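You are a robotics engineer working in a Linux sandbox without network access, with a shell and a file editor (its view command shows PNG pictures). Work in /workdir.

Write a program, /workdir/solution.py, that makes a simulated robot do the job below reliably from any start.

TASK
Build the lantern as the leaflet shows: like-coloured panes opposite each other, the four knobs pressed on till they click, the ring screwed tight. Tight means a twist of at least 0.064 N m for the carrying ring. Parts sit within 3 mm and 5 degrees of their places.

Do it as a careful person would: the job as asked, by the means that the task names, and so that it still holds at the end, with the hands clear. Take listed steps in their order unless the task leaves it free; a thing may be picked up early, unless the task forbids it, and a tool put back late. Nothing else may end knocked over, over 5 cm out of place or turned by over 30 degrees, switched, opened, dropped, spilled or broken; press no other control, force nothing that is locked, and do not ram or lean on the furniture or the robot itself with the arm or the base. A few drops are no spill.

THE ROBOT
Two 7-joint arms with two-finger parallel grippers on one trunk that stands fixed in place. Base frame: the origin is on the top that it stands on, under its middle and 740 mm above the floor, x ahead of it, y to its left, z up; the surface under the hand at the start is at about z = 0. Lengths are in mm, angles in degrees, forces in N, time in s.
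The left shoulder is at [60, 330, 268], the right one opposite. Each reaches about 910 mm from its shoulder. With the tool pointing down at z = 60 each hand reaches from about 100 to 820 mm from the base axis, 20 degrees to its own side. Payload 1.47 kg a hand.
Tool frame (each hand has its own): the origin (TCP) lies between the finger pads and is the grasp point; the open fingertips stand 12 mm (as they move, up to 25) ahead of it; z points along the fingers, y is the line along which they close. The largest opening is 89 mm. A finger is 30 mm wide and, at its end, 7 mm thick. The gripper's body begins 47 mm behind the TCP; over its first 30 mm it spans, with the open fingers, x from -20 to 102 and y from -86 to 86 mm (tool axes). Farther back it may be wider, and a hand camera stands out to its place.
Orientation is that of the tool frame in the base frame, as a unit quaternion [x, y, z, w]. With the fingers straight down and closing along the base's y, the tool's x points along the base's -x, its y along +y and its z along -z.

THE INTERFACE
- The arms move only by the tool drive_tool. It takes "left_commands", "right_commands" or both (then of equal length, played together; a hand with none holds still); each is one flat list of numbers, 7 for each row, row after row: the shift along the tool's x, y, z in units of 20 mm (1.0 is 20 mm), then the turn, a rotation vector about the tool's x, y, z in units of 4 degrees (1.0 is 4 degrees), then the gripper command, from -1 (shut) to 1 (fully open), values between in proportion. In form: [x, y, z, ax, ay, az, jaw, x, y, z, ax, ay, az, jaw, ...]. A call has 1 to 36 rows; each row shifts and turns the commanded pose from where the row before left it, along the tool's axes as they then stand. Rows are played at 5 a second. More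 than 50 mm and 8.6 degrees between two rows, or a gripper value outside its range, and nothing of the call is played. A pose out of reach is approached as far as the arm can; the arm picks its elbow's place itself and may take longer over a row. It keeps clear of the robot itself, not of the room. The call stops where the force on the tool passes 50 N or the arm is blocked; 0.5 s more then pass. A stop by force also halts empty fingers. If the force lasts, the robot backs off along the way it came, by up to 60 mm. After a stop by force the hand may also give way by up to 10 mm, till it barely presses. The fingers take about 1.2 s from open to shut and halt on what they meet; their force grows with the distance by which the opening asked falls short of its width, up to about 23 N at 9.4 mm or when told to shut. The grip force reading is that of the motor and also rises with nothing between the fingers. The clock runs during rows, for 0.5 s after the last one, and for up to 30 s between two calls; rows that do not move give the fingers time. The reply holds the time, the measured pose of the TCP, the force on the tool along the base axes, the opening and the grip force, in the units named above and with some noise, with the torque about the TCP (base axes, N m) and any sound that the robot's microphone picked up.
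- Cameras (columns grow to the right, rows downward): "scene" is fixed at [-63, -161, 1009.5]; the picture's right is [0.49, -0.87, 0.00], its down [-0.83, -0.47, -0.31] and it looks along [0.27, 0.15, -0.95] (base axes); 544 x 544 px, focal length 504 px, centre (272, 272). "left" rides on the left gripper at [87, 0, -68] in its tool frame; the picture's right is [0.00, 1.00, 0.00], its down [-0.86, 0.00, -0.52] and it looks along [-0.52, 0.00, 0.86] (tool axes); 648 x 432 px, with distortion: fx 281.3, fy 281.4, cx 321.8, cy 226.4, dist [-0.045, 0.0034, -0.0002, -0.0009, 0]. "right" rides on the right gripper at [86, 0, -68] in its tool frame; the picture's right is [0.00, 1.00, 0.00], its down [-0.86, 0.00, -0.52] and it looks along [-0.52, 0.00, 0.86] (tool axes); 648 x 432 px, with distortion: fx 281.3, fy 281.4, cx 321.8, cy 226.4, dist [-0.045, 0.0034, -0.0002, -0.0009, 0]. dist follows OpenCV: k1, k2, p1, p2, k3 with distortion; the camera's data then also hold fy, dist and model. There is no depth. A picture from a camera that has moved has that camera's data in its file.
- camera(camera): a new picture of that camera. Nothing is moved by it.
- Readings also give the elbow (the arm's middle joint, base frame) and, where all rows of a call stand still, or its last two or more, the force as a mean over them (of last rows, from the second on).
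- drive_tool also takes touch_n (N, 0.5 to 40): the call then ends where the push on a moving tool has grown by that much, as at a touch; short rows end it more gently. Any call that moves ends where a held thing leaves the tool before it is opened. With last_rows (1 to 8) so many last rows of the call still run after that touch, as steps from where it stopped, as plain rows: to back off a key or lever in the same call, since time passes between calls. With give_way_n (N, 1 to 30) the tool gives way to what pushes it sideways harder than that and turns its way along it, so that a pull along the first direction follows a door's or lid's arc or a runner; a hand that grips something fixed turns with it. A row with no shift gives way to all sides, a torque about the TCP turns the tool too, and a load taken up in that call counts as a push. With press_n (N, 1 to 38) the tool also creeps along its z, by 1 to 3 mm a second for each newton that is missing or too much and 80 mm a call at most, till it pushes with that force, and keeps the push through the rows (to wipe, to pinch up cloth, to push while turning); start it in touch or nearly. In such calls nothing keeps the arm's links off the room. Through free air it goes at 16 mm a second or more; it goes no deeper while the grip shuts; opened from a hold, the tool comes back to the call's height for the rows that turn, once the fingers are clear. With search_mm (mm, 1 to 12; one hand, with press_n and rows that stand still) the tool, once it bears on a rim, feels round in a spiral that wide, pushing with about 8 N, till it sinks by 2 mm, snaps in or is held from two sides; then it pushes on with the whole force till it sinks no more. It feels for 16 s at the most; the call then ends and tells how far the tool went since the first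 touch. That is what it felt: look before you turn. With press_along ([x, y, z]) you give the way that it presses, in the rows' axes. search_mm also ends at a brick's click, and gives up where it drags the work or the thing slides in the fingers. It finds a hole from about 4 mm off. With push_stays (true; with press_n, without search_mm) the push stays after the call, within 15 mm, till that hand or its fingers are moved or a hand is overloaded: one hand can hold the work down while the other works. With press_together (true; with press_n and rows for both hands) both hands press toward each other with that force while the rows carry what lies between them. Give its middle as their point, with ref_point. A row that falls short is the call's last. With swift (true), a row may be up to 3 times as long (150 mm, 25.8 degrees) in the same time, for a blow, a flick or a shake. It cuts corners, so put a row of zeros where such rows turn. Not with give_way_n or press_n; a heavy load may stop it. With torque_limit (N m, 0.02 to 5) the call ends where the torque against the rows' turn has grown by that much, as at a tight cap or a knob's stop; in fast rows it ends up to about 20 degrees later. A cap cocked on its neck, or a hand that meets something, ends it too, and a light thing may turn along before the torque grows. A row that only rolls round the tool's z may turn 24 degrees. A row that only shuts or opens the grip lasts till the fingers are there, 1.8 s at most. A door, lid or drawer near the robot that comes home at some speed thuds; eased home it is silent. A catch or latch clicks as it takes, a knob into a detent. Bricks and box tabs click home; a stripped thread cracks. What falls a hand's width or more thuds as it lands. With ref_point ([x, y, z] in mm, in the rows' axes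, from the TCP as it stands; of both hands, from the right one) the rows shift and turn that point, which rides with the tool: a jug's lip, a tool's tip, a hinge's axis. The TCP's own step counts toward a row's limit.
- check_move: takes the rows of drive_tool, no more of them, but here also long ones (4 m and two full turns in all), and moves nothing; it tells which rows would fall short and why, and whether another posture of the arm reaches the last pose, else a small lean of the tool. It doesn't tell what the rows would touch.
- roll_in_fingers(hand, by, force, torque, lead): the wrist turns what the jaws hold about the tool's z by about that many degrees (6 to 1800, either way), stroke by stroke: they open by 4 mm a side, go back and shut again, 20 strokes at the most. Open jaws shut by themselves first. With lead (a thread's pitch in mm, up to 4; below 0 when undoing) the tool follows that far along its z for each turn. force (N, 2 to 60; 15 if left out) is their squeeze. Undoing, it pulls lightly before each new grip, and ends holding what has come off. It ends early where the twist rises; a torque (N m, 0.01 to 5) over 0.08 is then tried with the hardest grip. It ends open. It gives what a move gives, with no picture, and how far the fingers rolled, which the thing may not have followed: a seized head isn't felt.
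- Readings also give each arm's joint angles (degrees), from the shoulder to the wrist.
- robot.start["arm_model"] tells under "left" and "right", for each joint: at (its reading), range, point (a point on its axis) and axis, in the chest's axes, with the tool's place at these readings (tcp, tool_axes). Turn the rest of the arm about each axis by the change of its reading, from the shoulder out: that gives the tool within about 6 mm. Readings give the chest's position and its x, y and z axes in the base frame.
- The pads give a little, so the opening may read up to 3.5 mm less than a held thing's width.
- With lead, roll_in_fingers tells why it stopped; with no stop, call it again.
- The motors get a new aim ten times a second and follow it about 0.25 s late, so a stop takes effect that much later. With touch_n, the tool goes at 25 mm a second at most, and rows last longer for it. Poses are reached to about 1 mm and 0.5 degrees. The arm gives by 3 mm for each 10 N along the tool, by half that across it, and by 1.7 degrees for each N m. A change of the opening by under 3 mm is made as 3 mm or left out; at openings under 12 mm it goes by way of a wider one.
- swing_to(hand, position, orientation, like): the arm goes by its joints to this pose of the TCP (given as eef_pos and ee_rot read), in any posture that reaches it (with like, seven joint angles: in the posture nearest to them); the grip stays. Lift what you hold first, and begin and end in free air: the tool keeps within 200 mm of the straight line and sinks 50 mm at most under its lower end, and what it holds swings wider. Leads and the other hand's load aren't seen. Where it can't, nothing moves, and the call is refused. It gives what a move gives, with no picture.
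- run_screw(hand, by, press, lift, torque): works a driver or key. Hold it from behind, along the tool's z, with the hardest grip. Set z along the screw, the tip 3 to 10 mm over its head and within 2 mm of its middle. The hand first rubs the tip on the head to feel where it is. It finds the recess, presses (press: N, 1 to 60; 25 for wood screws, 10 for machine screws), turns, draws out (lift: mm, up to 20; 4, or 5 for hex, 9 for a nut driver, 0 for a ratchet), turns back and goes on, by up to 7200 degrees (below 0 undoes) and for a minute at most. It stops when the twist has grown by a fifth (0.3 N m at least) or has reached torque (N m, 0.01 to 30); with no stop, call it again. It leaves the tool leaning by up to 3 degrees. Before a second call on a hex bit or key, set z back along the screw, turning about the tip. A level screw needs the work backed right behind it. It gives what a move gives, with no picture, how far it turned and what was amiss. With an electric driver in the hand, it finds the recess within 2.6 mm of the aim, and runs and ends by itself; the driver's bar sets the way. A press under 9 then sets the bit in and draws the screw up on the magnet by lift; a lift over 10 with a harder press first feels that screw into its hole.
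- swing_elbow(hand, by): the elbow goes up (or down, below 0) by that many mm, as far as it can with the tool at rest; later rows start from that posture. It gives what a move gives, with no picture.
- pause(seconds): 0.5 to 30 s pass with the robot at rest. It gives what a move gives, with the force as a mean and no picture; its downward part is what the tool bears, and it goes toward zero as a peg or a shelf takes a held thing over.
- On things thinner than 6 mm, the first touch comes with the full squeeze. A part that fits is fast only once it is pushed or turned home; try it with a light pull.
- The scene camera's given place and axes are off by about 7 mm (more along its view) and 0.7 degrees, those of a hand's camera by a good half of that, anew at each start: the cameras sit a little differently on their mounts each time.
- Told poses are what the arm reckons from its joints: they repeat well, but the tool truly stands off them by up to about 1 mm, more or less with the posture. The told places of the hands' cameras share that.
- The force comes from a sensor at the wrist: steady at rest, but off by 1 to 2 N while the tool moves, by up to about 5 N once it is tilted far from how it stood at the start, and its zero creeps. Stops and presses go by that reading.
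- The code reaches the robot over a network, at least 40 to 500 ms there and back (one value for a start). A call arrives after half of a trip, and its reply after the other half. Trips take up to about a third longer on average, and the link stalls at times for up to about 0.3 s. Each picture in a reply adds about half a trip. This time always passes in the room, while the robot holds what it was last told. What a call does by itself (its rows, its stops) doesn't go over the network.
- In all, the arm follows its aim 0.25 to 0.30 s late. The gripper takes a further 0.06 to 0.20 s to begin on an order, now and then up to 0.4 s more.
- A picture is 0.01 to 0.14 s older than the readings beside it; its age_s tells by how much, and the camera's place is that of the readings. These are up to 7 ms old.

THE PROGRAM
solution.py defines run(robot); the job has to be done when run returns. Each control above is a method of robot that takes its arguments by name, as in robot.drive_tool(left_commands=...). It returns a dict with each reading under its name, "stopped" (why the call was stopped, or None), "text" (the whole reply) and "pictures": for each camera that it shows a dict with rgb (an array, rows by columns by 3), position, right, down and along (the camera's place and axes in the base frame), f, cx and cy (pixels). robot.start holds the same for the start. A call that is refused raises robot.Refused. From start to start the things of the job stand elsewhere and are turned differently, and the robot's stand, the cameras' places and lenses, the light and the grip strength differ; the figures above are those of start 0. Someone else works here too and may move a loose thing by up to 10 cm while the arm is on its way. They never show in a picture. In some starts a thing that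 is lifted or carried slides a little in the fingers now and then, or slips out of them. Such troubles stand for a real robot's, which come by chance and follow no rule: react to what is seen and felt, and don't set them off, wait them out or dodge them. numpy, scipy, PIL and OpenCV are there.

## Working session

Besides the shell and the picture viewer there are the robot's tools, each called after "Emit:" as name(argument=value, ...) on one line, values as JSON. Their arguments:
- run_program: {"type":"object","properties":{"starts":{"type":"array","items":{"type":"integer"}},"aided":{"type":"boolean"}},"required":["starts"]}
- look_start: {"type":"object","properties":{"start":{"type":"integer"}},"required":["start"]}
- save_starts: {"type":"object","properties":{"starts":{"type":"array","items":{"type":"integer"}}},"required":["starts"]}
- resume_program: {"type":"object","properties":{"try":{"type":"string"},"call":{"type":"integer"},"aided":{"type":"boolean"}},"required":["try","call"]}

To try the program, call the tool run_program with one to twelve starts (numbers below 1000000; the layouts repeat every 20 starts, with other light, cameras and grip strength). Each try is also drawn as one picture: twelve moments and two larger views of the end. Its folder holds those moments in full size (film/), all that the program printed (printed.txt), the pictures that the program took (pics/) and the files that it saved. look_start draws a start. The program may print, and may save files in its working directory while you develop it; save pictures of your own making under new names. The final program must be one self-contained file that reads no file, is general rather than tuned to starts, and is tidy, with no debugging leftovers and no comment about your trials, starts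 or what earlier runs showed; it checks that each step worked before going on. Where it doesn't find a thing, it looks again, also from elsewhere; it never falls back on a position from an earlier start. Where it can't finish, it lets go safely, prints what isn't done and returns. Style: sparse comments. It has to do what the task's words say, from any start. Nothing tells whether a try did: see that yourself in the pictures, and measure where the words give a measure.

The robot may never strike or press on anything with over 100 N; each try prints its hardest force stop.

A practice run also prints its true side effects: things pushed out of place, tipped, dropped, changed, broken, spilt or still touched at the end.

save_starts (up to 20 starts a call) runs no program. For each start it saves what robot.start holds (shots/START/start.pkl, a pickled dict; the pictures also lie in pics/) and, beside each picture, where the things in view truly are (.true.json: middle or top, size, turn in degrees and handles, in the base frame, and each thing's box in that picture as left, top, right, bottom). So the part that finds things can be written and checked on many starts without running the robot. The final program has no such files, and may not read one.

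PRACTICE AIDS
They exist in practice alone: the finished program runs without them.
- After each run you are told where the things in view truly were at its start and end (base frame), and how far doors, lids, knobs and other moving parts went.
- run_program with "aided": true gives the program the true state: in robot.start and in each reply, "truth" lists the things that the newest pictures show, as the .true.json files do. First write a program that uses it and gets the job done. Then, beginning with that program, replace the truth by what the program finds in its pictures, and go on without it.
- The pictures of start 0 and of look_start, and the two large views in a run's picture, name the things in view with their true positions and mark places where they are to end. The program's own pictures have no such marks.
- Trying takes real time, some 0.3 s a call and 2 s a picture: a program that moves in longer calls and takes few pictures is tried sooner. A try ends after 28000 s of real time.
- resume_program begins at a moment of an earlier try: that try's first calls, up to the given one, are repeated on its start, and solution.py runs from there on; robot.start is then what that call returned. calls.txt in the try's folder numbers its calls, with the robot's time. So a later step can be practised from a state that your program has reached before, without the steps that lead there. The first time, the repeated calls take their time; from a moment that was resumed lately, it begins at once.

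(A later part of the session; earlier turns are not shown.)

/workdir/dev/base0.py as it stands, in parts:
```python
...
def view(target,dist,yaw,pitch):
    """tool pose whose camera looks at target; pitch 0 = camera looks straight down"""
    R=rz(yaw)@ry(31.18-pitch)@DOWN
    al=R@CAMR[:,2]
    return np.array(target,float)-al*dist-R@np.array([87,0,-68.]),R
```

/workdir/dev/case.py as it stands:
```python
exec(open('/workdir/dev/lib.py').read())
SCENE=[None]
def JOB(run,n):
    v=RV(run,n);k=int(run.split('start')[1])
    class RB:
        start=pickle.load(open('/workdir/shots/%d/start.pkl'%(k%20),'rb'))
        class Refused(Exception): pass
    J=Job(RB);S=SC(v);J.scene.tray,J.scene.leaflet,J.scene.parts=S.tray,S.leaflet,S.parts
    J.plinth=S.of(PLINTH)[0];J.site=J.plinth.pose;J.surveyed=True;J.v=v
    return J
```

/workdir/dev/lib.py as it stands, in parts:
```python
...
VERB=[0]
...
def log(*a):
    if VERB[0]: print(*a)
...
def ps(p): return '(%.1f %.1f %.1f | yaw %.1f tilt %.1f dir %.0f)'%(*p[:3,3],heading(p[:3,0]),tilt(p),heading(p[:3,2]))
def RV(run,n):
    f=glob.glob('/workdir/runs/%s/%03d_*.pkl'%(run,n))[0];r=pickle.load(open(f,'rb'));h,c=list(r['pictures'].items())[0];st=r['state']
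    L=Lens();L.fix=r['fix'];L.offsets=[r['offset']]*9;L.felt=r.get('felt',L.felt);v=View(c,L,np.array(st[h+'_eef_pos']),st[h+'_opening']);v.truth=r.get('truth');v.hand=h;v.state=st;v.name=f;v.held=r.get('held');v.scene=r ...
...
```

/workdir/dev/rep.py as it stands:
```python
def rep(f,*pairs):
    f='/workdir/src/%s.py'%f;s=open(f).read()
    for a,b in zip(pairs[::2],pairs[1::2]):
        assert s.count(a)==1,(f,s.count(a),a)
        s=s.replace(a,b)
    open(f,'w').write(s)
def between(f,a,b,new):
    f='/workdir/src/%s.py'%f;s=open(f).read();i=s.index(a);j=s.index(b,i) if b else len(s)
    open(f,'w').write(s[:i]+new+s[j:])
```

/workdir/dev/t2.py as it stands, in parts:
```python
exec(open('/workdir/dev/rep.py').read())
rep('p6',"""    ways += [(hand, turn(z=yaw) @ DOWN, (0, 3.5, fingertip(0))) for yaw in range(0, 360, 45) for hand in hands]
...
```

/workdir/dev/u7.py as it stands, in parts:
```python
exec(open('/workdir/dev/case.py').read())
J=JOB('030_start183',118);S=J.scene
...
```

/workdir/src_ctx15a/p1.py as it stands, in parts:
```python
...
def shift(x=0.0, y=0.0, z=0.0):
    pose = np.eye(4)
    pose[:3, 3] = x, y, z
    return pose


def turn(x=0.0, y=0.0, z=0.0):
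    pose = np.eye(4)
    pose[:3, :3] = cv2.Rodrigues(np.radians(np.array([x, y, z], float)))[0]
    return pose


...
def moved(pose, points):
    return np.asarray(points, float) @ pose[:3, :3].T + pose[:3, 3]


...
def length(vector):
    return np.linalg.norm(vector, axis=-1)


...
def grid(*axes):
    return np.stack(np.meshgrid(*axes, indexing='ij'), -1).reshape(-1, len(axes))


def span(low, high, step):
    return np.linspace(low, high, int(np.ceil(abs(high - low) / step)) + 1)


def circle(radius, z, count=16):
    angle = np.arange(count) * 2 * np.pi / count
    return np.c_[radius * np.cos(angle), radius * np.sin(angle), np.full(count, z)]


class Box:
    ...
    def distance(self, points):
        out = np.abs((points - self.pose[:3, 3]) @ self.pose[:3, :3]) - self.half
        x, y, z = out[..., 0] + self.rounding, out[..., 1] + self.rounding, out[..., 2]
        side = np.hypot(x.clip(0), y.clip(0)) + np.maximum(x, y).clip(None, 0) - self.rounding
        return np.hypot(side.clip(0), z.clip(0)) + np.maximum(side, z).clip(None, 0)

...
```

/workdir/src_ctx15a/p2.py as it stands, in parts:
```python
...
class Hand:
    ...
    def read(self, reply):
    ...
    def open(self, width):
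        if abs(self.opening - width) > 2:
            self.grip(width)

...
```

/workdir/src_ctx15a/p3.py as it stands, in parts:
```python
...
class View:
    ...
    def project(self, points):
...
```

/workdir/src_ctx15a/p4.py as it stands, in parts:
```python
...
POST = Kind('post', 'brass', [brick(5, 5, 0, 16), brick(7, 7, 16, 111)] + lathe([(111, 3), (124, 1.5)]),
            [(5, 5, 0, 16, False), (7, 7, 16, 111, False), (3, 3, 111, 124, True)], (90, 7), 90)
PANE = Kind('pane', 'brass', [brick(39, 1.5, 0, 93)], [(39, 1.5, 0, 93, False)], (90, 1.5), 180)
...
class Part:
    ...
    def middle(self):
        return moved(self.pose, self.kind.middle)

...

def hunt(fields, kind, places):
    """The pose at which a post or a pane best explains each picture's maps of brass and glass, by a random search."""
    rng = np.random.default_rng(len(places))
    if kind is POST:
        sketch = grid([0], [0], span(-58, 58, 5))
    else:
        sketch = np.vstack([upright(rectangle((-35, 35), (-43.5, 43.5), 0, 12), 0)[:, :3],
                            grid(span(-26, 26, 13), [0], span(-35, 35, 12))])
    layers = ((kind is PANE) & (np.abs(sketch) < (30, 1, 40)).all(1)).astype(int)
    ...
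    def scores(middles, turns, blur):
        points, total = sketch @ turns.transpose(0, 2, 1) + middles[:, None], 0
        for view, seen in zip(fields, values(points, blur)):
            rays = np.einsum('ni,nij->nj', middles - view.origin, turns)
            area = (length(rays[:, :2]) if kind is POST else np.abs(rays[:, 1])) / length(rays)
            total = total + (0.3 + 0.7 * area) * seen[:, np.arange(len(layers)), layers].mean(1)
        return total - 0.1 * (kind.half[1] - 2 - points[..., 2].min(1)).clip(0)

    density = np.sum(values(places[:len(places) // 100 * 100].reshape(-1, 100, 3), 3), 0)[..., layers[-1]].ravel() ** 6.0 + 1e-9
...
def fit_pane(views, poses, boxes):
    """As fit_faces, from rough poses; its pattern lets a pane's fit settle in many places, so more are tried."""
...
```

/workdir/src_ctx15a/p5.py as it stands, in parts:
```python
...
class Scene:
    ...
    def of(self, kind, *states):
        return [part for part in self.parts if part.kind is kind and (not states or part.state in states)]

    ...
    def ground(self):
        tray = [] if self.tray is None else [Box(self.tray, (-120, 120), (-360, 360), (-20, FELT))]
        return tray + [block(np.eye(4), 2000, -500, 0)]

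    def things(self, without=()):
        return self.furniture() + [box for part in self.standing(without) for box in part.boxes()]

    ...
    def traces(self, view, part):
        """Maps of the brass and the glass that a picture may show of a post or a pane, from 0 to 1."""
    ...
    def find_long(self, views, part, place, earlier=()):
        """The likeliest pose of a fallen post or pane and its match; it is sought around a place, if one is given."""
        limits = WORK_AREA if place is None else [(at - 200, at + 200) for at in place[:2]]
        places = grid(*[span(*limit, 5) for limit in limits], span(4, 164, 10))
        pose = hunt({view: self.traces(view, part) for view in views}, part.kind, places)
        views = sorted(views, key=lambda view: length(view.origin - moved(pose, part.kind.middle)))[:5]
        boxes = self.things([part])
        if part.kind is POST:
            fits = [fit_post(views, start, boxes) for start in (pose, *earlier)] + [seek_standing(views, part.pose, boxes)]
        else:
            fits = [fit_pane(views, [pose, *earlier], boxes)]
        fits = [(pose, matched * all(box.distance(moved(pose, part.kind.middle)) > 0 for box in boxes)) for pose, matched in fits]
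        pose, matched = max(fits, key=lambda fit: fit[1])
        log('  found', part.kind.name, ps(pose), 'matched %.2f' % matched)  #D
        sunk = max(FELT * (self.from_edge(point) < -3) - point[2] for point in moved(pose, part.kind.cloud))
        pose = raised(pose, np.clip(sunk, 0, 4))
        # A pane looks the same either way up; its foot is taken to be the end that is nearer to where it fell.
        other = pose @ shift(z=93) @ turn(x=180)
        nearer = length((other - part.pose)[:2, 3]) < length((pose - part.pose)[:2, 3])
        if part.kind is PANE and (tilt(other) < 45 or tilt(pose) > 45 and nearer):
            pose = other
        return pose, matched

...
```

View /workdir/pics/m.png

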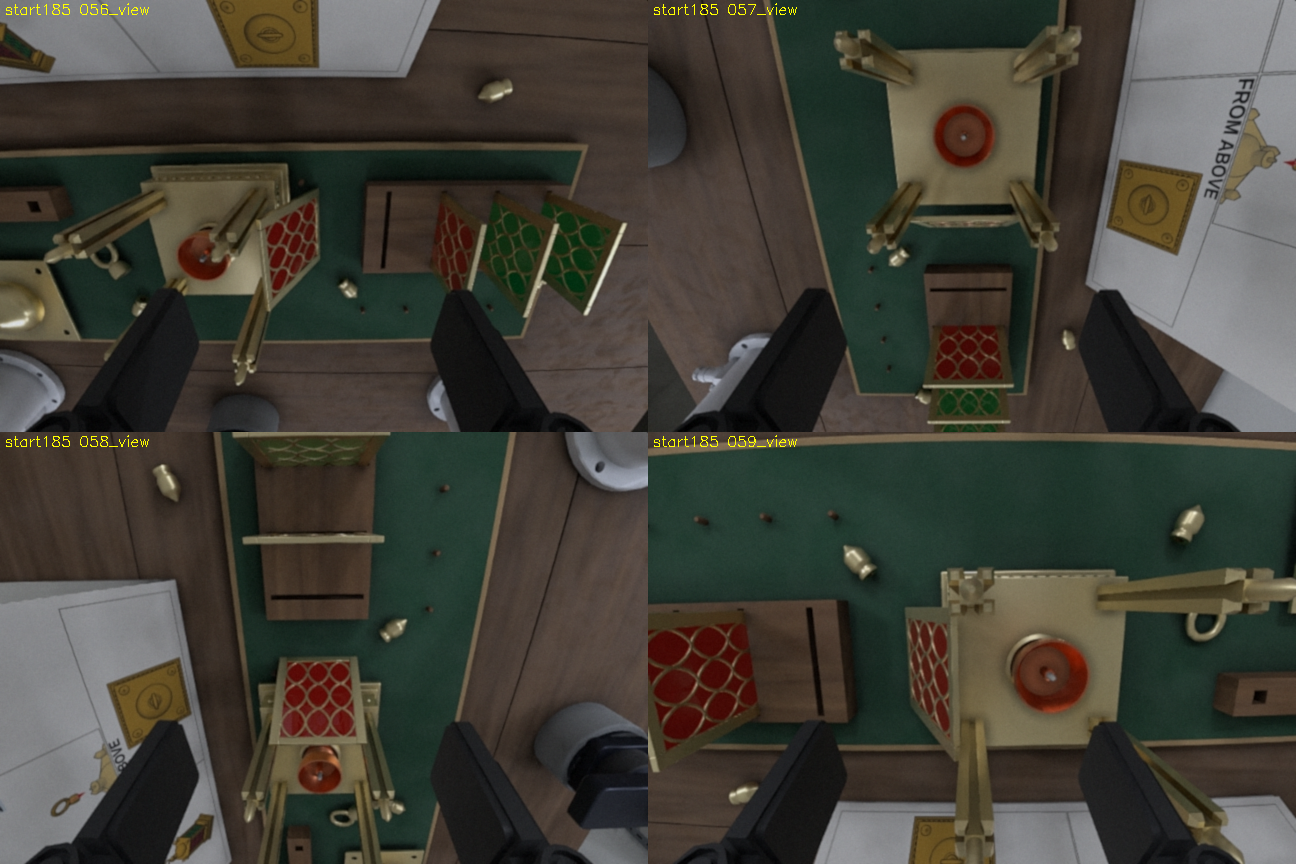

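```bash
cd /workdir; cat > dev/u8.py <<'EOF'
exec(open('/workdir/dev/case.py').read())
run='030_start185'
J=JOB(run,56);S=J.scene;pane=S.of(PANE,'lost')[0];print(pane.red)
V=[RV(run,n) for n in (56,57,58)]
true=shift(321,-86,54)@turn(z=2)@turn(x=-26)@shift(z=-46.5)
ims=[]
for v in V:
    f=S.traces(v,pane);im=np.dstack([f[...,0]*0,f[...,0],f[...,1]])*255;im=im.astype(np.uint8).copy()
    for u in v.project(moved(true,PANE.points)): cv2.circle(im,tuple(int(x) for x in u),2,(255,255,255),-1)
    ims.append(im)
VERB[0]=1
p,m=S.find_long(V,pane,np.r_[pane.middle[:2],20])
print(fit_pane(V,[true],S.things([pane]))[1])
places=grid(*[span(at-200,at+200,5) for at in pane.middle[:2]], span(4, 164, 10))
h=hunt({v:S.traces(v,pane) for v in V},PANE,places);print(ps(h),moved(h,PANE.middle))
for v,im in zip(V,ims):
    for u in v.project(moved(h,PANE.points)): cv2.circle(im,tuple(int(x) for x in u),2,(255,0,0),-1)
cv2.imwrite('/workdir/pics/m.png',np.vstack([np.hstack(ims[:2]),np.hstack([ims[2],ims[2]*0])]))
EOF
python3 dev/u8.py
```

```text
True
  found pane (319.5 -16.7 32.4 | yaw 1.2 tilt 102.7 dir -89) matched 0.00
0.6055555555555555
(317.5 -16.7 25.1 | yaw 0.8 tilt 97.1 dir -89) [318.1  -62.79  19.37]
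```

View /workdir/pics/m.png

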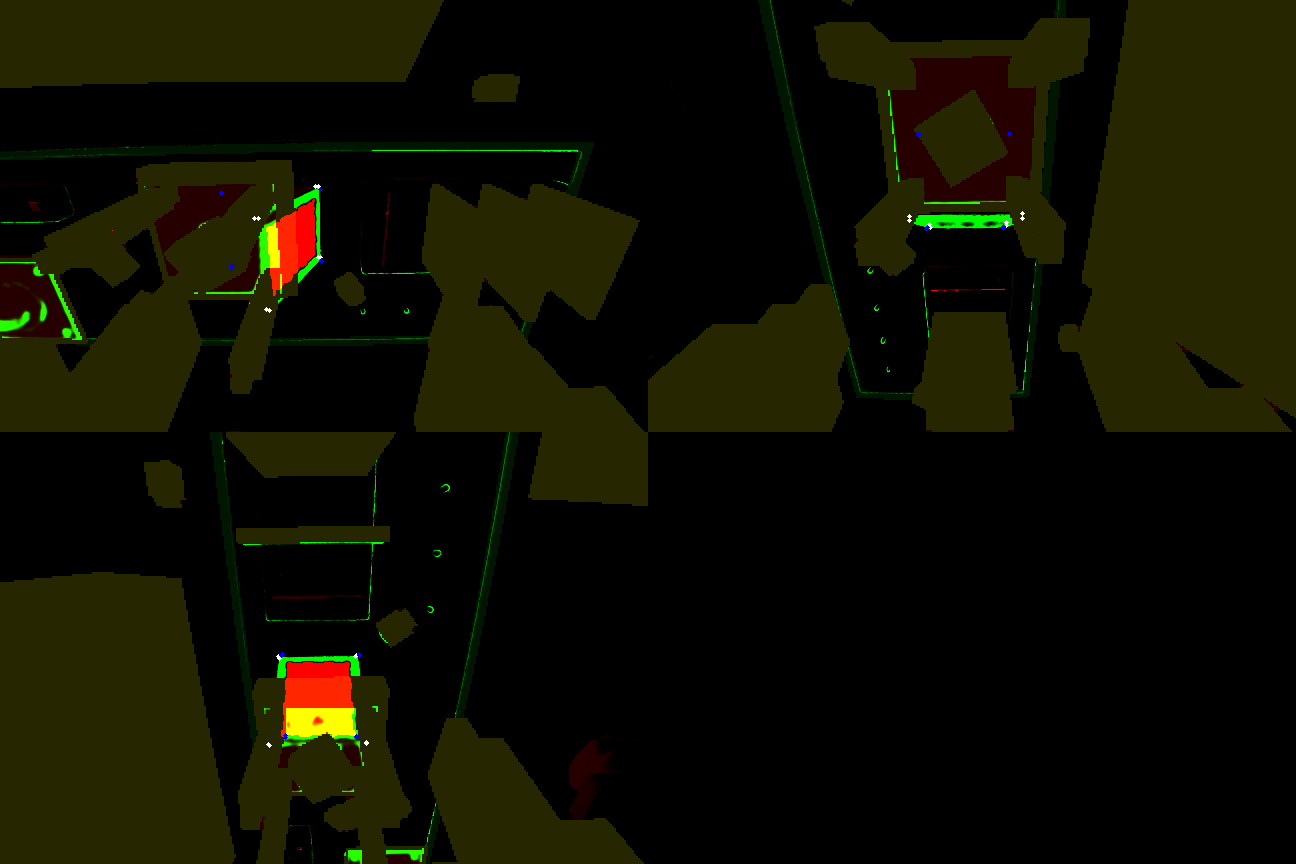

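```bash
cd /workdir; cat > /tmp/ed5.py <<'EOF'
exec(open('/workdir/dev/rep.py').read())
rep('p4','def hunt(fields, kind, places):','def hunt(fields, kind, places, solids):')
rep('p4','''        return total - 0.1 * (kind.half[1] - 2 - points[..., 2].min(1)).clip(0)
''','''        inside = np.min([box.distance(points[:, ::7]).min(1) for box in solids], 0)
        return total - 0.1 * (kind.half[1] - 2 - np.minimum(points[..., 2].min(1), inside + 3)).clip(0)
''')
rep('p5','''        pose = hunt({view: self.traces(view, part) for view in views}, part.kind, places)
        views = sorted(views, key=lambda view: length(view.origin - moved(pose, part.kind.middle)))[:5]
        boxes = self.things([part])
''','''        boxes = self.things([part])
        solids = [box for box in boxes + self.ground() if box.half.min() > 6 and box.half[:2].min() > 14 and box not in self.bases]
        pose = hunt({view: self.traces(view, part) for view in views}, part.kind, places, solids)
        views = sorted(views, key=lambda view: length(view.origin - moved(pose, part.kind.middle)))[:5]
''')
rep('p5','''        fits = [(pose, matched * all(box.distance(moved(pose, part.kind.middle)) > 0 for box in boxes)) for pose, matched in fits]
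''','''        fits = [(pose, matched * all(box.distance(moved(pose, part.kind.cloud)).min() > -7 for box in solids)) for pose, matched in fits]
''')
EOF
python3 /tmp/ed5.py
cat > dev/u9.py <<'EOF'
# benchmark of pane/post searches in aided runs: python3 dev/u9.py half
exec(open('/workdir/dev/case.py').read())
cases=[]
for f in sorted(glob.glob('/workdir/runs/03*_start*/log.txt')):
    run=f.split('/')[-2];txt=open(f).read()
    for m in re.finditer(r'STEP search (pane|post).*?(?=STEP)',txt,re.S):
        pics=[int(x) for x in re.findall(r'pic (\d+)_view',m.group(0).split('found')[0])]
        if len(pics)>=2: cases.append((run,m.group(1),pics))
for run,kind,pics in cases[int(sys.argv[1])::2]:
    J=JOB(run,pics[0]);S=J.scene;K=PANE if kind=='pane' else POST
    V=[RV(run,n) for n in pics];lost=S.of(K,'lost')
    known=[p.middle for p in S.of(K) if p.state!='lost']
    T=[t for v in V for t in (v.truth or []) if kind in t['name'] and min([length(k-t['centre']) for k in known]+[99])>4]
    if len(lost)!=1 or not T: continue
    part=lost[0];t=time.time();p,m=S.find_long(V,part,np.r_[part.middle[:2],20])
    T=min(T,key=lambda t:length(moved(p,K.middle)-t['centre']))
    print(run[-3:],pics[0],kind,'err %.0f m %.2f'%(length(moved(p,K.middle)-T['centre']),m),T['centre'],T.get('tilt'),'%.0fs'%(time.time()-t),flush=True)
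EOF
(python3 dev/u9.py 0 > /tmp/a0.txt &  python3 dev/u9.py 1 > /tmp/a1.txt; wait); sort /tmp/a0.txt /tmp/a1.txt
```

```text
181 50 pane err 25 m 0.26 [374.0, -62.0, 62.0] 5 12s
181 55 pane err 1 m 0.78 [317.0, 28.0, 26.0] 73 6s
181 65 pane err 3 m 0.55 [284.0, 185.0, 96.0] 3 11s
183 119 pane err 0 m 0.79 [448.0, 38.0, 15.0] 103 6s
183 124 pane err 0 m 0.85 [448.0, 38.0, 15.0] 103 6s
183 129 pane err 0 m 0.81 [448.0, 38.0, 15.0] 103 6s
183 52 pane err 1 m 0.83 [219.0, 67.0, 14.0] 90 6s
183 60 pane err 1 m 0.72 [333.0, 15.0, 85.0] 45 6s
183 72 pane err 19 m 0.00 [388.0, 45.0, 97.0] 2 12s
185 117 pane err 43 m 0.00 [321.0, -87.0, 54.0] 26 7s
185 122 pane err 51 m 0.00 [321.0, -87.0, 54.0] 26 7s
185 127 pane err 57 m 0.00 [321.0, -87.0, 54.0] 26 8s
185 56 pane err 48 m 0.00 [321.0, -86.0, 54.0] 26 8s
188 149 pane err 1 m 0.70 [167.0, 32.0, 14.0] 90 6s
188 155 pane err 0 m 0.70 [251.0, -41.0, 149.0] 76 5s
188 52 pane err 1 m 0.67 [323.0, -244.0, 67.0] 37 9s
188 62 pane err 28 m 0.24 [223.0, -43.0, 97.0] 0 11s
190 100 pane err 1 m 0.62 [371.0, -231.0, 70.0] 17 9s
190 59 pane err 1 m 0.79 [338.0, -58.0, 34.0] 90 6s
190 64 pane err 0 m 0.81 [361.0, -113.0, 36.0] 93 5s
190 73 pane err 42 m 0.24 [371.0, -169.0, 63.0] 0 11s
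192 43 post err 3 m 0.44 [246.0, 172.0, 43.0] 64 4s
192 57 pane err 1 m 0.00 [370.0, -128.0, 69.0] 12 4s
195 56 pane err 1 m 0.82 [310.0, -123.0, 43.0] 78 5s
195 68 pane err 17 m 0.29 [283.0, -36.0, 145.0] 90 7s
197 48 pane err 1 m 0.56 [328.0, -187.0, 67.0] 37 12s
```

```bash
cd /workdir && ls src dev && wc -l src/* && diff -r src src_ctx15a | head -400
```

```text
dev:
ba.py
base0.py
c0.pkl
c12.py
cal5.pkl
cal5b.pkl
case.py
dbg.py
e1.py
e10.py
e2.py
e3.py
e4.py
e5.py
e6.py
e7.py
e8.py
e9.py
e_drag.py
e_drop.py
e_lift.py
e_push.py
e_recover.py
e_res.py
e_res206.py
fallen_pane.pkl
fallen_post.pkl
final.py
found.pkl
hunt.py
kin0.py
lg.sh
lib.py
lp.sh
lq.sh
mk.sh
mk39.py
mock.py
mont.py
mover.py
pane_cases.pkl
rep.py
res.py
res_case.txt
sh.py
surv.pkl
surv.py
swr.py
t1.py
t10.py
t11.py
t12.py
t13.py
t14.py
t15.py
t16.py
t17.py
t18.py
t19.py
t2.py
t20.py
t21.py
t22.py
t23.py
t24.py
t25.py
t26.py
t27.py
t28.py
t29.py
t3.py
t30.py
t31.py
t32.py
t33.py
t34.py
t35.py
t36.py
t37.py
t38.py
t39.py
t4.py
t40.py
t41.py
t42.py
t43.py
t44.py
t45.py
t46.py
t47.py
t48.py
t49.py
t5.py
t50.py
t51.py
t52.py
t53.py
t54.py
t55.py
t56.py
t57.py
t58.py
t59.py
t6.py
t60.py
t61.py
t62.py
t63.py
t64.py
t65.py
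t66.py
t67.py
t68.py
t69.py
t7.py
t70.py
t71.py
t8.py
t9.py
u1.py
u2.py
u3.py
u4.py
u5.py
u6.py
u7.py
u8.py
u9.py
vis0.py
wrap0.py
x.py
zoom.py

src:
p1.py
p2.py
p3.py
p4.py
p5.py
p6.py
p7.py
p8.py
p9.py
   188 src/p1.py
   204 src/p2.py
   331 src/p3.py
   304 src/p4.py
   345 src/p5.py
   376 src/p6.py
   186 src/p7.py
   368 src/p8.py
   406 src/p9.py
  2708 total
diff -r src/p4.py src_ctx15a/p4.py
176c176
< def hunt(fields, kind, places, solids):
---
> def hunt(fields, kind, places):
195,196c195
<         inside = np.min([box.distance(points[:, ::7]).min(1) for box in solids], 0)
<         return total - 0.1 * (kind.half[1] - 2 - np.minimum(points[..., 2].min(1), inside + 3)).clip(0)
---
>         return total - 0.1 * (kind.half[1] - 2 - points[..., 2].min(1)).clip(0)
diff -r src/p5.py src_ctx15a/p5.py
248,250c248
<         boxes = self.things([part])
<         solids = [box for box in boxes + self.ground() if box.half.min() > 6 and box.half[:2].min() > 14 and box not in self.bases]
<         pose = hunt({view: self.traces(view, part) for view in views}, part.kind, places, solids)
---
>         pose = hunt({view: self.traces(view, part) for view in views}, part.kind, places)
251a250
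>         boxes = self.things([part])
256c255
<         fits = [(pose, matched * all(box.distance(moved(pose, part.kind.cloud)).min() > -7 for box in solids)) for pose, matched in fits]
---
>         fits = [(pose, matched * all(box.distance(moved(pose, part.kind.middle)) > 0 for box in boxes)) for pose, matched in fits]
diff -r src/p6.py src_ctx15a/p6.py
71c71
<         full, slacks, rolls, places, depths = 14, (16, 7), [0], (50, 38, 62, 26, 75, 90), (5.5, 2)
---
>         width, openings, roll, places, depths = 14, (30, 21), 0, (50, 38, 62, 26, 75, 90), (5.5, 2)
73c73
<         full, slacks, rolls, places, depths = 78, (11, 6), (90, 81, 99, 72, 108), (46, 32, 60, 18, 75), (9, 4.5, 0.3)
---
>         width, openings, roll, places, depths = 78, (89, 84), 90, (46, 32, 60), (9, 4.5, 0.3)
75,76c75,76
<     for place, depth, slack, roll, angle in product(places, depths, slacks, rolls, range(-150, 151, 15)):
<         (sine, _, cosine), (width, slant, _) = np.abs(turn(y=angle)[:3, 2]), np.abs(turn(z=roll - rolls[0])[:3, 0]) * full
---
>     for place, depth, opening, angle in product(places, depths, openings, range(-150, 151, 15)):
>         sine, cosine = np.abs(np.sin(np.radians(angle))), np.abs(np.cos(np.radians(angle)))
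78,85c78,80
<             reach = (depth + slant / 2 - 15.5 * cosine) / sine
<             tool = flat(0, 0, place, roll) @ turn(y=angle) @ DOWN @ shift(z=reach - fingertip(width))
<             cost = abs(place - places[0]) / 8 + (depths[0] - depth) * 0.8 + (slacks[0] - slack) * 0.7 + slant / 4
<             ways.append((tool, width, width + slack, cost + 4 * cosine + (angle > 0), 2.7 * (depth < 1)))
<     for x, z, angle, opening in product((0, -27, 27), (12, 46, 81), range(0, 360, 20), (22, 14)) if kind is PANE else ():
<         tool = shift(x, 0, z) @ turn(y=angle) @ DOWN @ shift(z=10 - fingertip(3))
<         if model.boxes()[0].distance(moved(tool, UP * -22)) > 0:
<             ways.append((tool, 3, opening, 4 + np.hypot(x, z - 46) / 15 + (22 - opening) / 2, 0))
---
>             tool = flat(0, 0, place, roll) @ turn(y=angle) @ DOWN @ shift(z=(depth - 15.5 * cosine) / sine - fingertip(width))
>             cost = abs(place - places[0]) / 8 + (depths[0] - depth) * 0.8 + (openings[0] - opening) * 0.7
>             ways.append((tool, width, opening, cost + 4 * cosine + (angle > 0), 2.7 * (depth < 1)))
96c91
<         if tilt(tool) > 112:
---
>         if tilt(tool) > 125:
162d156
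<     fallen = [box for part in without if kind in LONG and part.state == 'loose' for box in part.boxes()]
165,166c159
<         asides = (0, 0.3, -0.3) + (0.7, -0.7) * bool(fallen)
<         ways = ways * bool(axis[2] > 0.99 or fallen) + list(product([axis + aside * goal[:3, 0] for aside in asides], (UP, inward)))
---
>         ways = ways * bool(axis[2] > 0.99) + list(product([axis + aside * goal[:3, 0] for aside in (0, 0.3, -0.3)], (UP, inward)))
171c164
<         if (room_along(along(goal, near, 12), bare, boxes, least) < least or room_along(along(goal, near, 6), bare, fallen) < 1
---
>         if (room_along(along(goal, near, 12), bare, boxes, least) < least
199c192
<     backs = {POST: [64], PANE: [55, 110], ROOF: [55]}.get(part.kind, [50])[:1 + (part.state == 'loose')]
---
>     back = {POST: 64, PANE: 55, ROOF: 55}.get(part.kind, 50)
204,205c197,198
<                 routes = (plan_route(scene, hand, grasp.tool, grasp.opening, back, load, [part], part.kind, least) for back in backs)
<                 for route in islice(filter(None, routes), 1):
---
>                 route = plan_route(scene, hand, grasp.tool, grasp.opening, back, load, [part], part.kind, least)
>                 if route:
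253,283d245
< 
< 
< def drags(scene, pane):
<     """Shifts and a last turn that would bring a lying pane to where it can be taken; the shortest first."""
<     boxes, face = scene.things([pane]), grid(span(-39, 39, 5), [0], span(0, 93, 5))
<     on_tray, cloud = scene.from_edge(pane.middle) < 55, (face, np.full(len(face), 2))
<     laid = Part(PANE, PANE.pose((*pane.middle[:2], FELT * on_tray + 1.5), heading(pane.pose[:3, 2]), 90))
<     tools = [grasp.tool for grasp in long_grasps(laid) if grasp.dig and grasp.opening > 88 and tilt(grasp.tool) > 179]
<     beside = [box for box in boxes if room_along([laid.pose], cloud, [box]) > 0]
<     for x, y, spin in sorted(grid(span(-135, 135, 15), span(-135, 135, 15), span(-90, 90, 30)), key=length)[19:]:
<         way, edge = scene.tray[:3, :2] @ (x, y), scene.from_edge(laid.middle + scene.tray[:3, :2] @ (x, y))
<         ends = [shift(*way), flat(*laid.middle + way, spin) @ shift(*-laid.middle)]
<         if ((edge < -20 if on_tray else edge > 62) and room_along([end @ laid.pose for end in ends], cloud, boxes, 5) > 5
<                 and any(room_along([ends[1] @ tool], cloud_of(89), boxes, 7) > 7 for tool in tools)):
<             ways = ([np.eye(4), shift(*stop), *ends] for stop in (way / 2, scene.tray[:3, 1] * y, scene.tray[:3, 0] * x))
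<             yield from islice((way for way in ways
<                                if room_along(through([change @ laid.pose for change in way], 15), cloud, beside, 0) > 0), 1)
< 
< 
< def drag_routes(scene, hands, pane):
<     """Routes that set the fingertips on a lying pane; the grasp's poses are those through which they then drag it."""
<     normal, boxes = pane.pose[:3, 1], scene.things([pane])
<     places = moved(pane.pose, [(0, 0, 46), (0, 0, 30), (0, 0, 63), (-13, 0, 46), (13, 0, 46)])
<     ways = islice(drags(scene, pane), 10 * (abs(normal[2]) > 0.85))
<     for way, place, yaw, lean in product(ways, places, (0, 180, 30, 210, 150, 330, 60, 240, 120, 300, 90, 270), (0, 18, -18)):
<         tool = flat(*place, heading(normal) + yaw) @ turn(y=lean) @ DOWN @ shift(15.5 * np.sign(lean), 0, -fingertip(36))
<         tools = [change @ tool for change in way]
<         for hand in hands if room_along(through(tools, 15), cloud_of(36), boxes, 2) > 2 else ():
<             route = plan_route(scene, hand, raised(tools[0], 18), 36, 30)
<             if route and follow(scene, hand, route.joints, through([route.top, *tools], 60)) is not None:
<                 yield route._replace(grasp=Grasp(tools, None, 36, 36, 0))
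diff -r src/p8.py src_ctx15a/p8.py
274,275d273
<         if part.kind is PANE and self.failures % 4 < 3 and self.drag(part):
<             return True
294,313d291
<         return True
< 
<     def drag(self, pane):
<         """Drags a lying pane into the open under the fingertips; False if there is no way to."""
<         routes, pane.misses = easiest(drag_routes(self.scene, self.hands, pane), 3, self.shunned), 0
<         first = list(islice(routes, 1))
<         if not first:
<             return False
<         route = self.approach(chain(first, routes))
<         hand, tools = route.hand, route.grasp.tool
<         log('  drag', pane.middle, *map(ps, tools))  #D
<         hand.way_out.insert(0, route.near)
<         pane.lose(pane.pose)
<         hand.go(raised(tools[0], -12), step=3, touch_n=3)
<         if not hand.stopped:
<             raise Failed('the pane is no longer where it was')
<         hand.way_out = [raised(tools[-1], 40), raised(tools[-1], (route.top - tools[0])[2, 3])]
<         rows = [row for a, b in zip(tools, tools[1:]) for row in hand.rows(a, b, 4, 4)]
<         hand.drive(hand.still(3) + rows, press_n=5, press_along=(-UP @ hand.pose[:3, :3]).tolist())
<         pane.pose, hand.aim = tools[-1] @ inverse(tools[0]) @ pane.pose, hand.pose
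```

```bash
cd /workdir && cat src/p4.py
```

```text
# ---------------------------------------------------------------- loose parts and their outlines

def lathe(profile):
    return [np.vstack([circle(r0, z0), circle(r1, z1)]) for (z0, r0), (z1, r1) in zip(profile, profile[1:])]


def brick(x, y, low, high):
    return grid((-x, x), (-y, y), (low, high))


def hoop(radius, tube, height):
    ball = np.vstack([circle(tube, 0, 8), circle(tube, 0, 8)[:, [0, 2, 1]], circle(tube, 0, 8)[:, [2, 0, 1]]])
    knots = circle(radius, 0, 12)[:, [0, 2, 1]] + (0, 0, height)
    return [np.vstack([a + ball, b + ball]) for a, b in zip(knots, np.roll(knots, 1, 0))]


class Kind:
    """A sort of part.

    pieces: convex pieces of its outline; solids: (half x, half y, low, high, round) for keeping clear;
    lying: the tilt of its axis and the height of its middle where it lies flat;
    period: the turn about its axis after which it looks the same.
    """

    def __init__(self, name, material, pieces, solids, lying, period):
        self.name, self.material, self.solids, self.lying, self.period = name, material, solids, lying, period
        self.symmetric = period < 90
        self.points = np.vstack(pieces)
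        self.cuts = np.cumsum([0] + [len(piece) for piece in pieces])
        self.half = np.ptp(self.points, axis=0) / 2
        self.middle = np.array([0, 0, self.half[2]])
        self.cloud = np.vstack([self.points] + [grid(span(-x, x, 14), span(-y, y, 14), span(low, high, 14))
                                                for x, y, low, high, rounded in solids if not rounded and x > 6])

    def pose(self, middle, direction, slope, roll=90):
        return flat(*middle, direction) @ turn(y=slope) @ turn(z=roll) @ shift(*-self.middle)


KNOB = Kind('knob', 'brass', lathe([(0, 7), (3, 7), (5.5, 5.6), (9, 8), (17, 8), (22, 4.2), (26, 0.8)]),
            [(8, 8, 0, 20, True), (5, 5, 20, 26, True)], (87, 8), 20)
RING = Kind('ring', 'brass', lathe([(0, 9.5), (8, 9.3), (13, 7), (16, 4)]) + hoop(15, 3.1, 30),
            [(9.5, 9.5, 0, 16, True), (18, 3, 21, 39, False), (13, 3, 15, 48, False)], (99, 6.3), 180)
BURNER = Kind('burner', 'copper',
              lathe([(32, 2), (30, 21), (20, 20.3), (14.5, 17.8), (11, 14), (8.5, 11), (5, 15), (0, 14.7)]),
              [(16, 16, 0, 12, True), (21, 21, 12, 32, True)], (76, 18.5), 20)
POST = Kind('post', 'brass', [brick(5, 5, 0, 16), brick(7, 7, 16, 111)] + lathe([(111, 3), (124, 1.5)]),
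            [(5, 5, 0, 16, False), (7, 7, 16, 111, False), (3, 3, 111, 124, True)], (90, 7), 90)
PANE = Kind('pane', 'brass', [brick(39, 1.5, 0, 93)], [(39, 1.5, 0, 93, False)], (90, 1.5), 180)
ROOF = Kind('roof', 'brass', [brick(56, 56, 0, 3)] + lathe([(3, 34), (18, 32), (38, 11), (54, 12), (65, 2.5)]),
            [(56, 56, 0, 3, False), (34, 34, 3, 26, True), (25, 25, 26, 37, True), (12, 12, 37, 54, True),
             (2.5, 2.5, 54, 65, True)], (0, 32.5), 90)
PLINTH = Kind('plinth', 'brass', [brick(64, 64, 0, 24), brick(56, 56, 24, 38)] + lathe([(38, 21), (43, 21)]),
              [(64, 64, 0, 24, False), (56, 56, 24, 38, False), (21, 21, 38, 43, True)], (0, 21.5), 90)
LANTERN = Kind('lantern', 'brass', [brick(64, 64, 0, 197)],
               [(64, 64, 0, 24, False), (56, 56, 24, 162, False), (25, 25, 162, 197, True)], (0, 98), 90)
SMALL = (KNOB, RING, BURNER)
LONG = (POST, PANE)


class Part:
    """state is one of racked, loose, held, offered, fitted and lost."""

    def __init__(self, kind, pose, score=0.0, state='loose'):
        self.kind, self.pose, self.score, self.state = kind, pose, score, state
        self.home, self.misses = pose, 0
        self.leaning = self.inspected = self.handy = self.sought = self.red = False

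    def lose(self, near):
        self.pose, self.state = near, 'lost'
        self.leaning = self.inspected = self.handy = self.sought = False

    def locate(self, pose):
        self.pose, self.state, self.inspected = pose, 'loose', True
        if self.kind in LONG and tilt(pose) < 9 and self.middle[2] < (68 if self.kind is PANE else 86):
            if length(self.middle[:2] - self.home[:2, 3]) < 5:
                self.pose, self.state = self.home, 'racked'

    @property
    def upright(self):
        return tilt(self.pose) < (40 if self.kind is BURNER else 12)

    @property
    def middle(self):
        return moved(self.pose, self.kind.middle)

    def boxes(self):
        return [Box(self.pose, (-x, x), (-y, y), (low, high), x * rounded) for x, y, low, high, rounded in self.kind.solids]


class Patch:
    """An enlarged cut of a material map, on which outlines are drawn and scored."""
    ZOOM = 3

    def __init__(self, view, kind, middle, values, room=16):
        self.view, self.kind = view, kind
        scale = view.focal[0] / max(30, (middle - view.origin) @ view.axes[:, 2])
        self.area = (self.ZOOM * scale) ** -2
        size = int(min(200, (length(kind.half) + room) * scale))
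        self.corner = np.round(view.project(middle)) - size
        warp = np.c_[np.eye(2) / self.ZOOM, self.corner]
        self.values = cv2.warpAffine(values, warp, (2 * size * self.ZOOM,) * 2,
                                     flags=cv2.INTER_LINEAR | cv2.WARP_INVERSE_MAP)

    def outline(self, pose):
        pixels = (self.view.project(moved(pose, self.kind.points)) - self.corner) * self.ZOOM
        pixels = (pixels.clip(-2000, 2000) * 16).astype(np.int32)
        mask = np.zeros(self.values.shape, np.uint8)
        # A standing burner's wall mirrors the ground: only its top counts.
        cuts = self.kind.cuts[:2] if self.kind is BURNER and pose[2, 2] > 0.95 else self.kind.cuts
        for first, last in zip(cuts, cuts[1:]):
            cv2.fillConvexPoly(mask, cv2.convexHull(pixels[first:last]), 1, cv2.LINE_8, 4)
        return mask

    def score(self, pose):
        mask = self.outline(pose)
        return cv2.mean(self.values, mask)[0] * cv2.countNonZero(mask) * self.area

    def slide(self, pose):
        """The pose shifted, on its level, to where its outline fits best."""
        mask = self.outline(pose)
        x, y, width, height = cv2.boundingRect(mask)
        if not width:
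            return pose, 0.0
        match = cv2.matchTemplate(self.values[::2, ::2].copy(),
                                  mask[y:y + height:2, x:x + width:2].astype(np.float32), cv2.TM_CCORR)
        _, best, _, at = cv2.minMaxLoc(match)
        middle = moved(pose, self.kind.middle)
        pixel = self.view.project(middle) + (2 * np.array(at) - (x, y)) / self.ZOOM
        return shift(*(self.view.on_level(pixel, middle[2])[0] - middle)) @ pose, 4 * best * self.area

    def shown(self, pose):
        """How much of the outline the picture tells anything about, up to 1."""
        return cv2.mean(np.abs(self.values), self.outline(pose))[0]

    def fill(self, pose):
        """How wholly the outline is filled with the material where it can be seen, up to 1."""
        return cv2.mean(self.values, self.outline(pose))[0] / max(0.35, self.shown(pose))

    def contrast(self, pose):
        """How much more of the material lies inside the outline than around it, from 0 to 2."""
        mask = self.outline(pose)
        width = 2 * int(3 / np.sqrt(self.area)) + 1
        around = cv2.dilate(mask, np.ones((width, width), np.uint8)) - mask
        return cv2.mean(self.values, mask)[0] - cv2.mean(self.values, around)[0]


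def fit_outline(patches, posed, count, stiffness=0.0):
    """The pose posed(step) whose outline fits best; a unit step should move it by about a millimetre."""
    def misfit(step):
        return np.sum(stiffness * step ** 2) - np.mean([patch.score(posed(step)) for patch in patches])

    best = np.zeros(count)
    for size in (2.0, 0.8):
        simplex = best + np.vstack([np.zeros(count), np.eye(count) * size])
        found = minimize(misfit, best, method='Nelder-Mead',
                         options={'initial_simplex': simplex, 'xatol': size / 10, 'fatol': 1, 'maxfev': 40 * count})
        best = found.x
    return Part(patches[0].kind, posed(best), -found.fun)


def refine(patches, pose, free):
    """Fits the outline: on its level only, or free in all directions."""
    kind = patches[0].kind
    middle = moved(pose, kind.middle)
    swing = np.degrees(1 / kind.half[2])
    level_axis = turn(z=heading(pose[:3, 2]))[:3, 1]

    def posed(step):
        x, y, yaw, z, lean, roll = np.r_[step, np.zeros(6 - len(step))]
        about = flat(x, y, z, yaw * swing) @ turn(*level_axis * lean * swing)
        return shift(*middle) @ about @ shift(*-middle) @ pose @ turn(z=6 * roll)

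    return fit_outline(patches, posed, (5 if kind.symmetric else 6) if free else 3)


def hunt(fields, kind, places, solids):
    """The pose at which a post or a pane best explains each picture's maps of brass and glass, by a random search."""
    rng = np.random.default_rng(len(places))
    if kind is POST:
        sketch = grid([0], [0], span(-58, 58, 5))
    else:
        sketch = np.vstack([upright(rectangle((-35, 35), (-43.5, 43.5), 0, 12), 0)[:, :3],
                            grid(span(-26, 26, 13), [0], span(-35, 35, 12))])
    layers = ((kind is PANE) & (np.abs(sketch) < (30, 1, 40)).all(1)).astype(int)

    def values(points, blur):
        return [view.sample(cv2.GaussianBlur(field, (0, 0), blur), view.project(points)) for view, field in fields.items()]

    def scores(middles, turns, blur):
        points, total = sketch @ turns.transpose(0, 2, 1) + middles[:, None], 0
        for view, seen in zip(fields, values(points, blur)):
            rays = np.einsum('ni,nij->nj', middles - view.origin, turns)
            area = (length(rays[:, :2]) if kind is POST else np.abs(rays[:, 1])) / length(rays)
            total = total + (0.3 + 0.7 * area) * seen[:, np.arange(len(layers)), layers].mean(1)
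        inside = np.min([box.distance(points[:, ::7]).min(1) for box in solids], 0)
        return total - 0.1 * (kind.half[1] - 2 - np.minimum(points[..., 2].min(1), inside + 3)).clip(0)

    density = np.sum(values(places[:len(places) // 100 * 100].reshape(-1, 100, 3), 3), 0)[..., layers[-1]].ravel() ** 6.0 + 1e-9
    middles = places[rng.choice(len(density), 20000, p=density.astype(float) / density.sum(dtype=float))]
    turns = Rotation.random(len(middles), rng).as_matrix()
    best = np.argsort(-scores(middles, turns, 4))
    for size, count in zip(np.geomspace(9, 1.2, 18), np.geomspace(200, 12, 18).astype(int)):
        tries = 3000 // count
        parents, sizes = np.repeat(best[:count], tries), np.tile(np.linspace(0, 1.3 * size, tries), count)
        steps = rng.normal(size=(len(parents), 6)) * sizes[:, None] * ((0.6, 0.6, 2, 1, 1, 0) if kind is POST else 1)
        middles = middles[parents] + np.einsum('nij,nj->ni', turns[parents], steps[:, :3])
        turns = turns[parents] @ Rotation.from_rotvec(steps[:, 3:], degrees=True).as_matrix()
        score = scores(middles, turns, max(3 if kind is POST else 1.5, 0.45 * size)).reshape(count, tries)
        best = (np.arange(count) * tries + score.argmax(1))[np.argsort(-score.max(1))]
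    pose = shift(*middles[best[0]])
    pose[:3, :3] = turns[best[0]]
    return pose @ shift(*-kind.middle)


def facing_edges(view, kind, pose, boxes):
    """The edges of a post or a pane that a picture shows."""
    eye = moved(inverse(pose), view.origin) - kind.middle
    edges = [placed(turn(z=yaw), POST_FACE if kind is POST else PANE_FACE) for yaw in range(0, 360, kind.period)
             if eye @ turn(z=yaw)[:3, 1] > 0.25 * length(eye)]
    edges = np.vstack([np.zeros((0, 6))] + edges + [POST_TOP_EDGES] * int(kind is POST and eye[2] > 0.7 * length(eye)))
    return edges[view.shows(moved(pose, edges[:, :3]), boxes)]


def fit_faces(views, kind, pose, boxes, spread):
    """Fits a post or a pane to the pictures, turning it about its middle; also gives the share of edges matched."""
    edges = {view: facing_edges(view, kind, pose, boxes) for view in views}
    views = [view for view in views if len(edges[view]) > 30]
    if not views:
        return pose, 0.0

    def posed(step):
        return nudged(pose @ shift(*kind.middle), step) @ shift(*-kind.middle)

    step, matched = fit_edges(views, lambda step, view: placed(posed(step), edges[view]), np.zeros(6), spread, (4, 3, 2, 2))
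    return posed(step), matched


def best_shift(views, kind, pose, boxes, offsets):
    """The pose, shifted by that offset at which the pictures show its edges most strongly."""
    edges = {view: placed(pose, facing_edges(view, kind, pose, boxes)) for view in views}
    score = sum(edge_strength(view, edges[view], offsets, 1, 25) for view in views if len(edges[view]))
    return shift(*offsets[np.argmax(score)]) @ pose


def seek_standing(views, near, boxes):
    """As fit_faces, for a post that may stand upright near a pose: on the tray, the rack or the plinth, or in a hole."""
    offsets = grid(span(-20, 20, 1), span(-20, 20, 1), np.array([12, 16, 32, 50]) - 24)
    start = best_shift(views, POST, flat(*near[:2, 3], 24, heading(near[:3, 0])), boxes, offsets)
    fits = [fit_faces(views, POST, start @ turn(z=roll), boxes, [2, 2, 1, 0.3, 0.3, 8]) for roll in range(0, 90, 15)]
    return max(fits, key=lambda fit: fit[1])


def fit_post(views, pose, boxes):
    """As fit_faces, from a rough pose in which a post may be rolled or the wrong way round."""
    steep, ways = abs(pose[2, 2]) > 0.7, product((0, 180), [0], (-3, 3))
    if steep:
        ways = product(np.array([0, -6, 6]) + 180 * (pose[2, 2] < 0), (0, -6, 6), (-5, 3))
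    ends = [pose @ shift(z=62 + slide) @ turn(x=x) @ turn(y=y) @ shift(z=-62) for x, y, slide in ways]
    fits = [fit_faces(views, POST, end @ turn(z=roll), boxes, [3, 3, 4, 3, 3, 8]) for end in ends for roll in range(0, 90, 18)]
    return max(fits + [seek_standing(views, pose, boxes)] if steep else fits, key=lambda fit: fit[1])


def fit_pane(views, poses, boxes):
    """As fit_faces, from rough poses; its pattern lets a pane's fit settle in many places, so more are tried."""
    rng, spread = np.random.default_rng(0), [3, 3, 4, 5, 5, 8]
    best = max((fit_faces(views, PANE, pose, boxes, spread) for pose in poses), key=lambda fit: fit[1])
    for attempt in range(20):
        if best[1] < 0.62 or attempt < 3:
            swing = turn(y=90 * (attempt % 5 == 2)) @ turn(*rng.normal(0, 4, 3))
            start = (best[0] if attempt % 3 else poses[0]) @ shift(*PANE.middle) @ swing @ shift(*-PANE.middle)
            start = best_shift(views, PANE, start, boxes, grid(*[span(-7, 7, 1.4)] * 3))
            best = max(best, fit_faces(views, PANE, start, boxes, spread), key=lambda fit: fit[1])
    return best


def fit_crosswise(view, kind, held):
    """As fit_faces, for a post or a pane that may have shifted and swung between the fingers."""
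    closing = np.abs(held[1, :3])
    starts = [view.tool @ shift(x, 0, z + 20) @ turn(y=swing) @ shift(z=-20) @ held
              for x, z, swing in grid((0, -4, 4), (0, -3, 3), (0, -6, 6))]
    fits = [fit_faces([view], kind, start, (), np.r_[4 - 3.7 * closing, 0.3 + 4 * closing]) for start in starts]
    return max(fits, key=lambda fit: fit[1])


def merit(part):
    """A fit's score, less for a knob that would rest on its tip, which is rare."""
    return part.score * (0.88 if part.kind is KNOB and tilt(part.pose) > 120 else 1)


def guesses(patch, place, level, leaning):
    """Poses of a part near a place, the best fitting first: lying or standing, or else leaning on something."""
    kind = patch.kind
    slope, height = kind.lying
    if not leaning:
        rests = [(slope, 0, height, 360), (0, 0, kind.half[2], kind.period)] + [(134, 0, 10.5, 360)] * (kind is KNOB)
    elif kind.symmetric:
        rests = [(slope + lean, 0, height + 2, 360) for lean in (22, -22)]
    else:
        rests = [(slope + lean, roll, height + 7, 360) for lean, roll in ((20, -30), (20, 30), (10, -55), (10, 55), (-20, 0))]
    poses = [kind.pose((*place[:2], level + height), direction, slope, 90 + roll)
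             for slope, roll, height, most in rests for direction in range(0, most, 20)]
    return sorted((Part(kind, *patch.slide(pose)) for pose in poses), key=merit, reverse=True)
```

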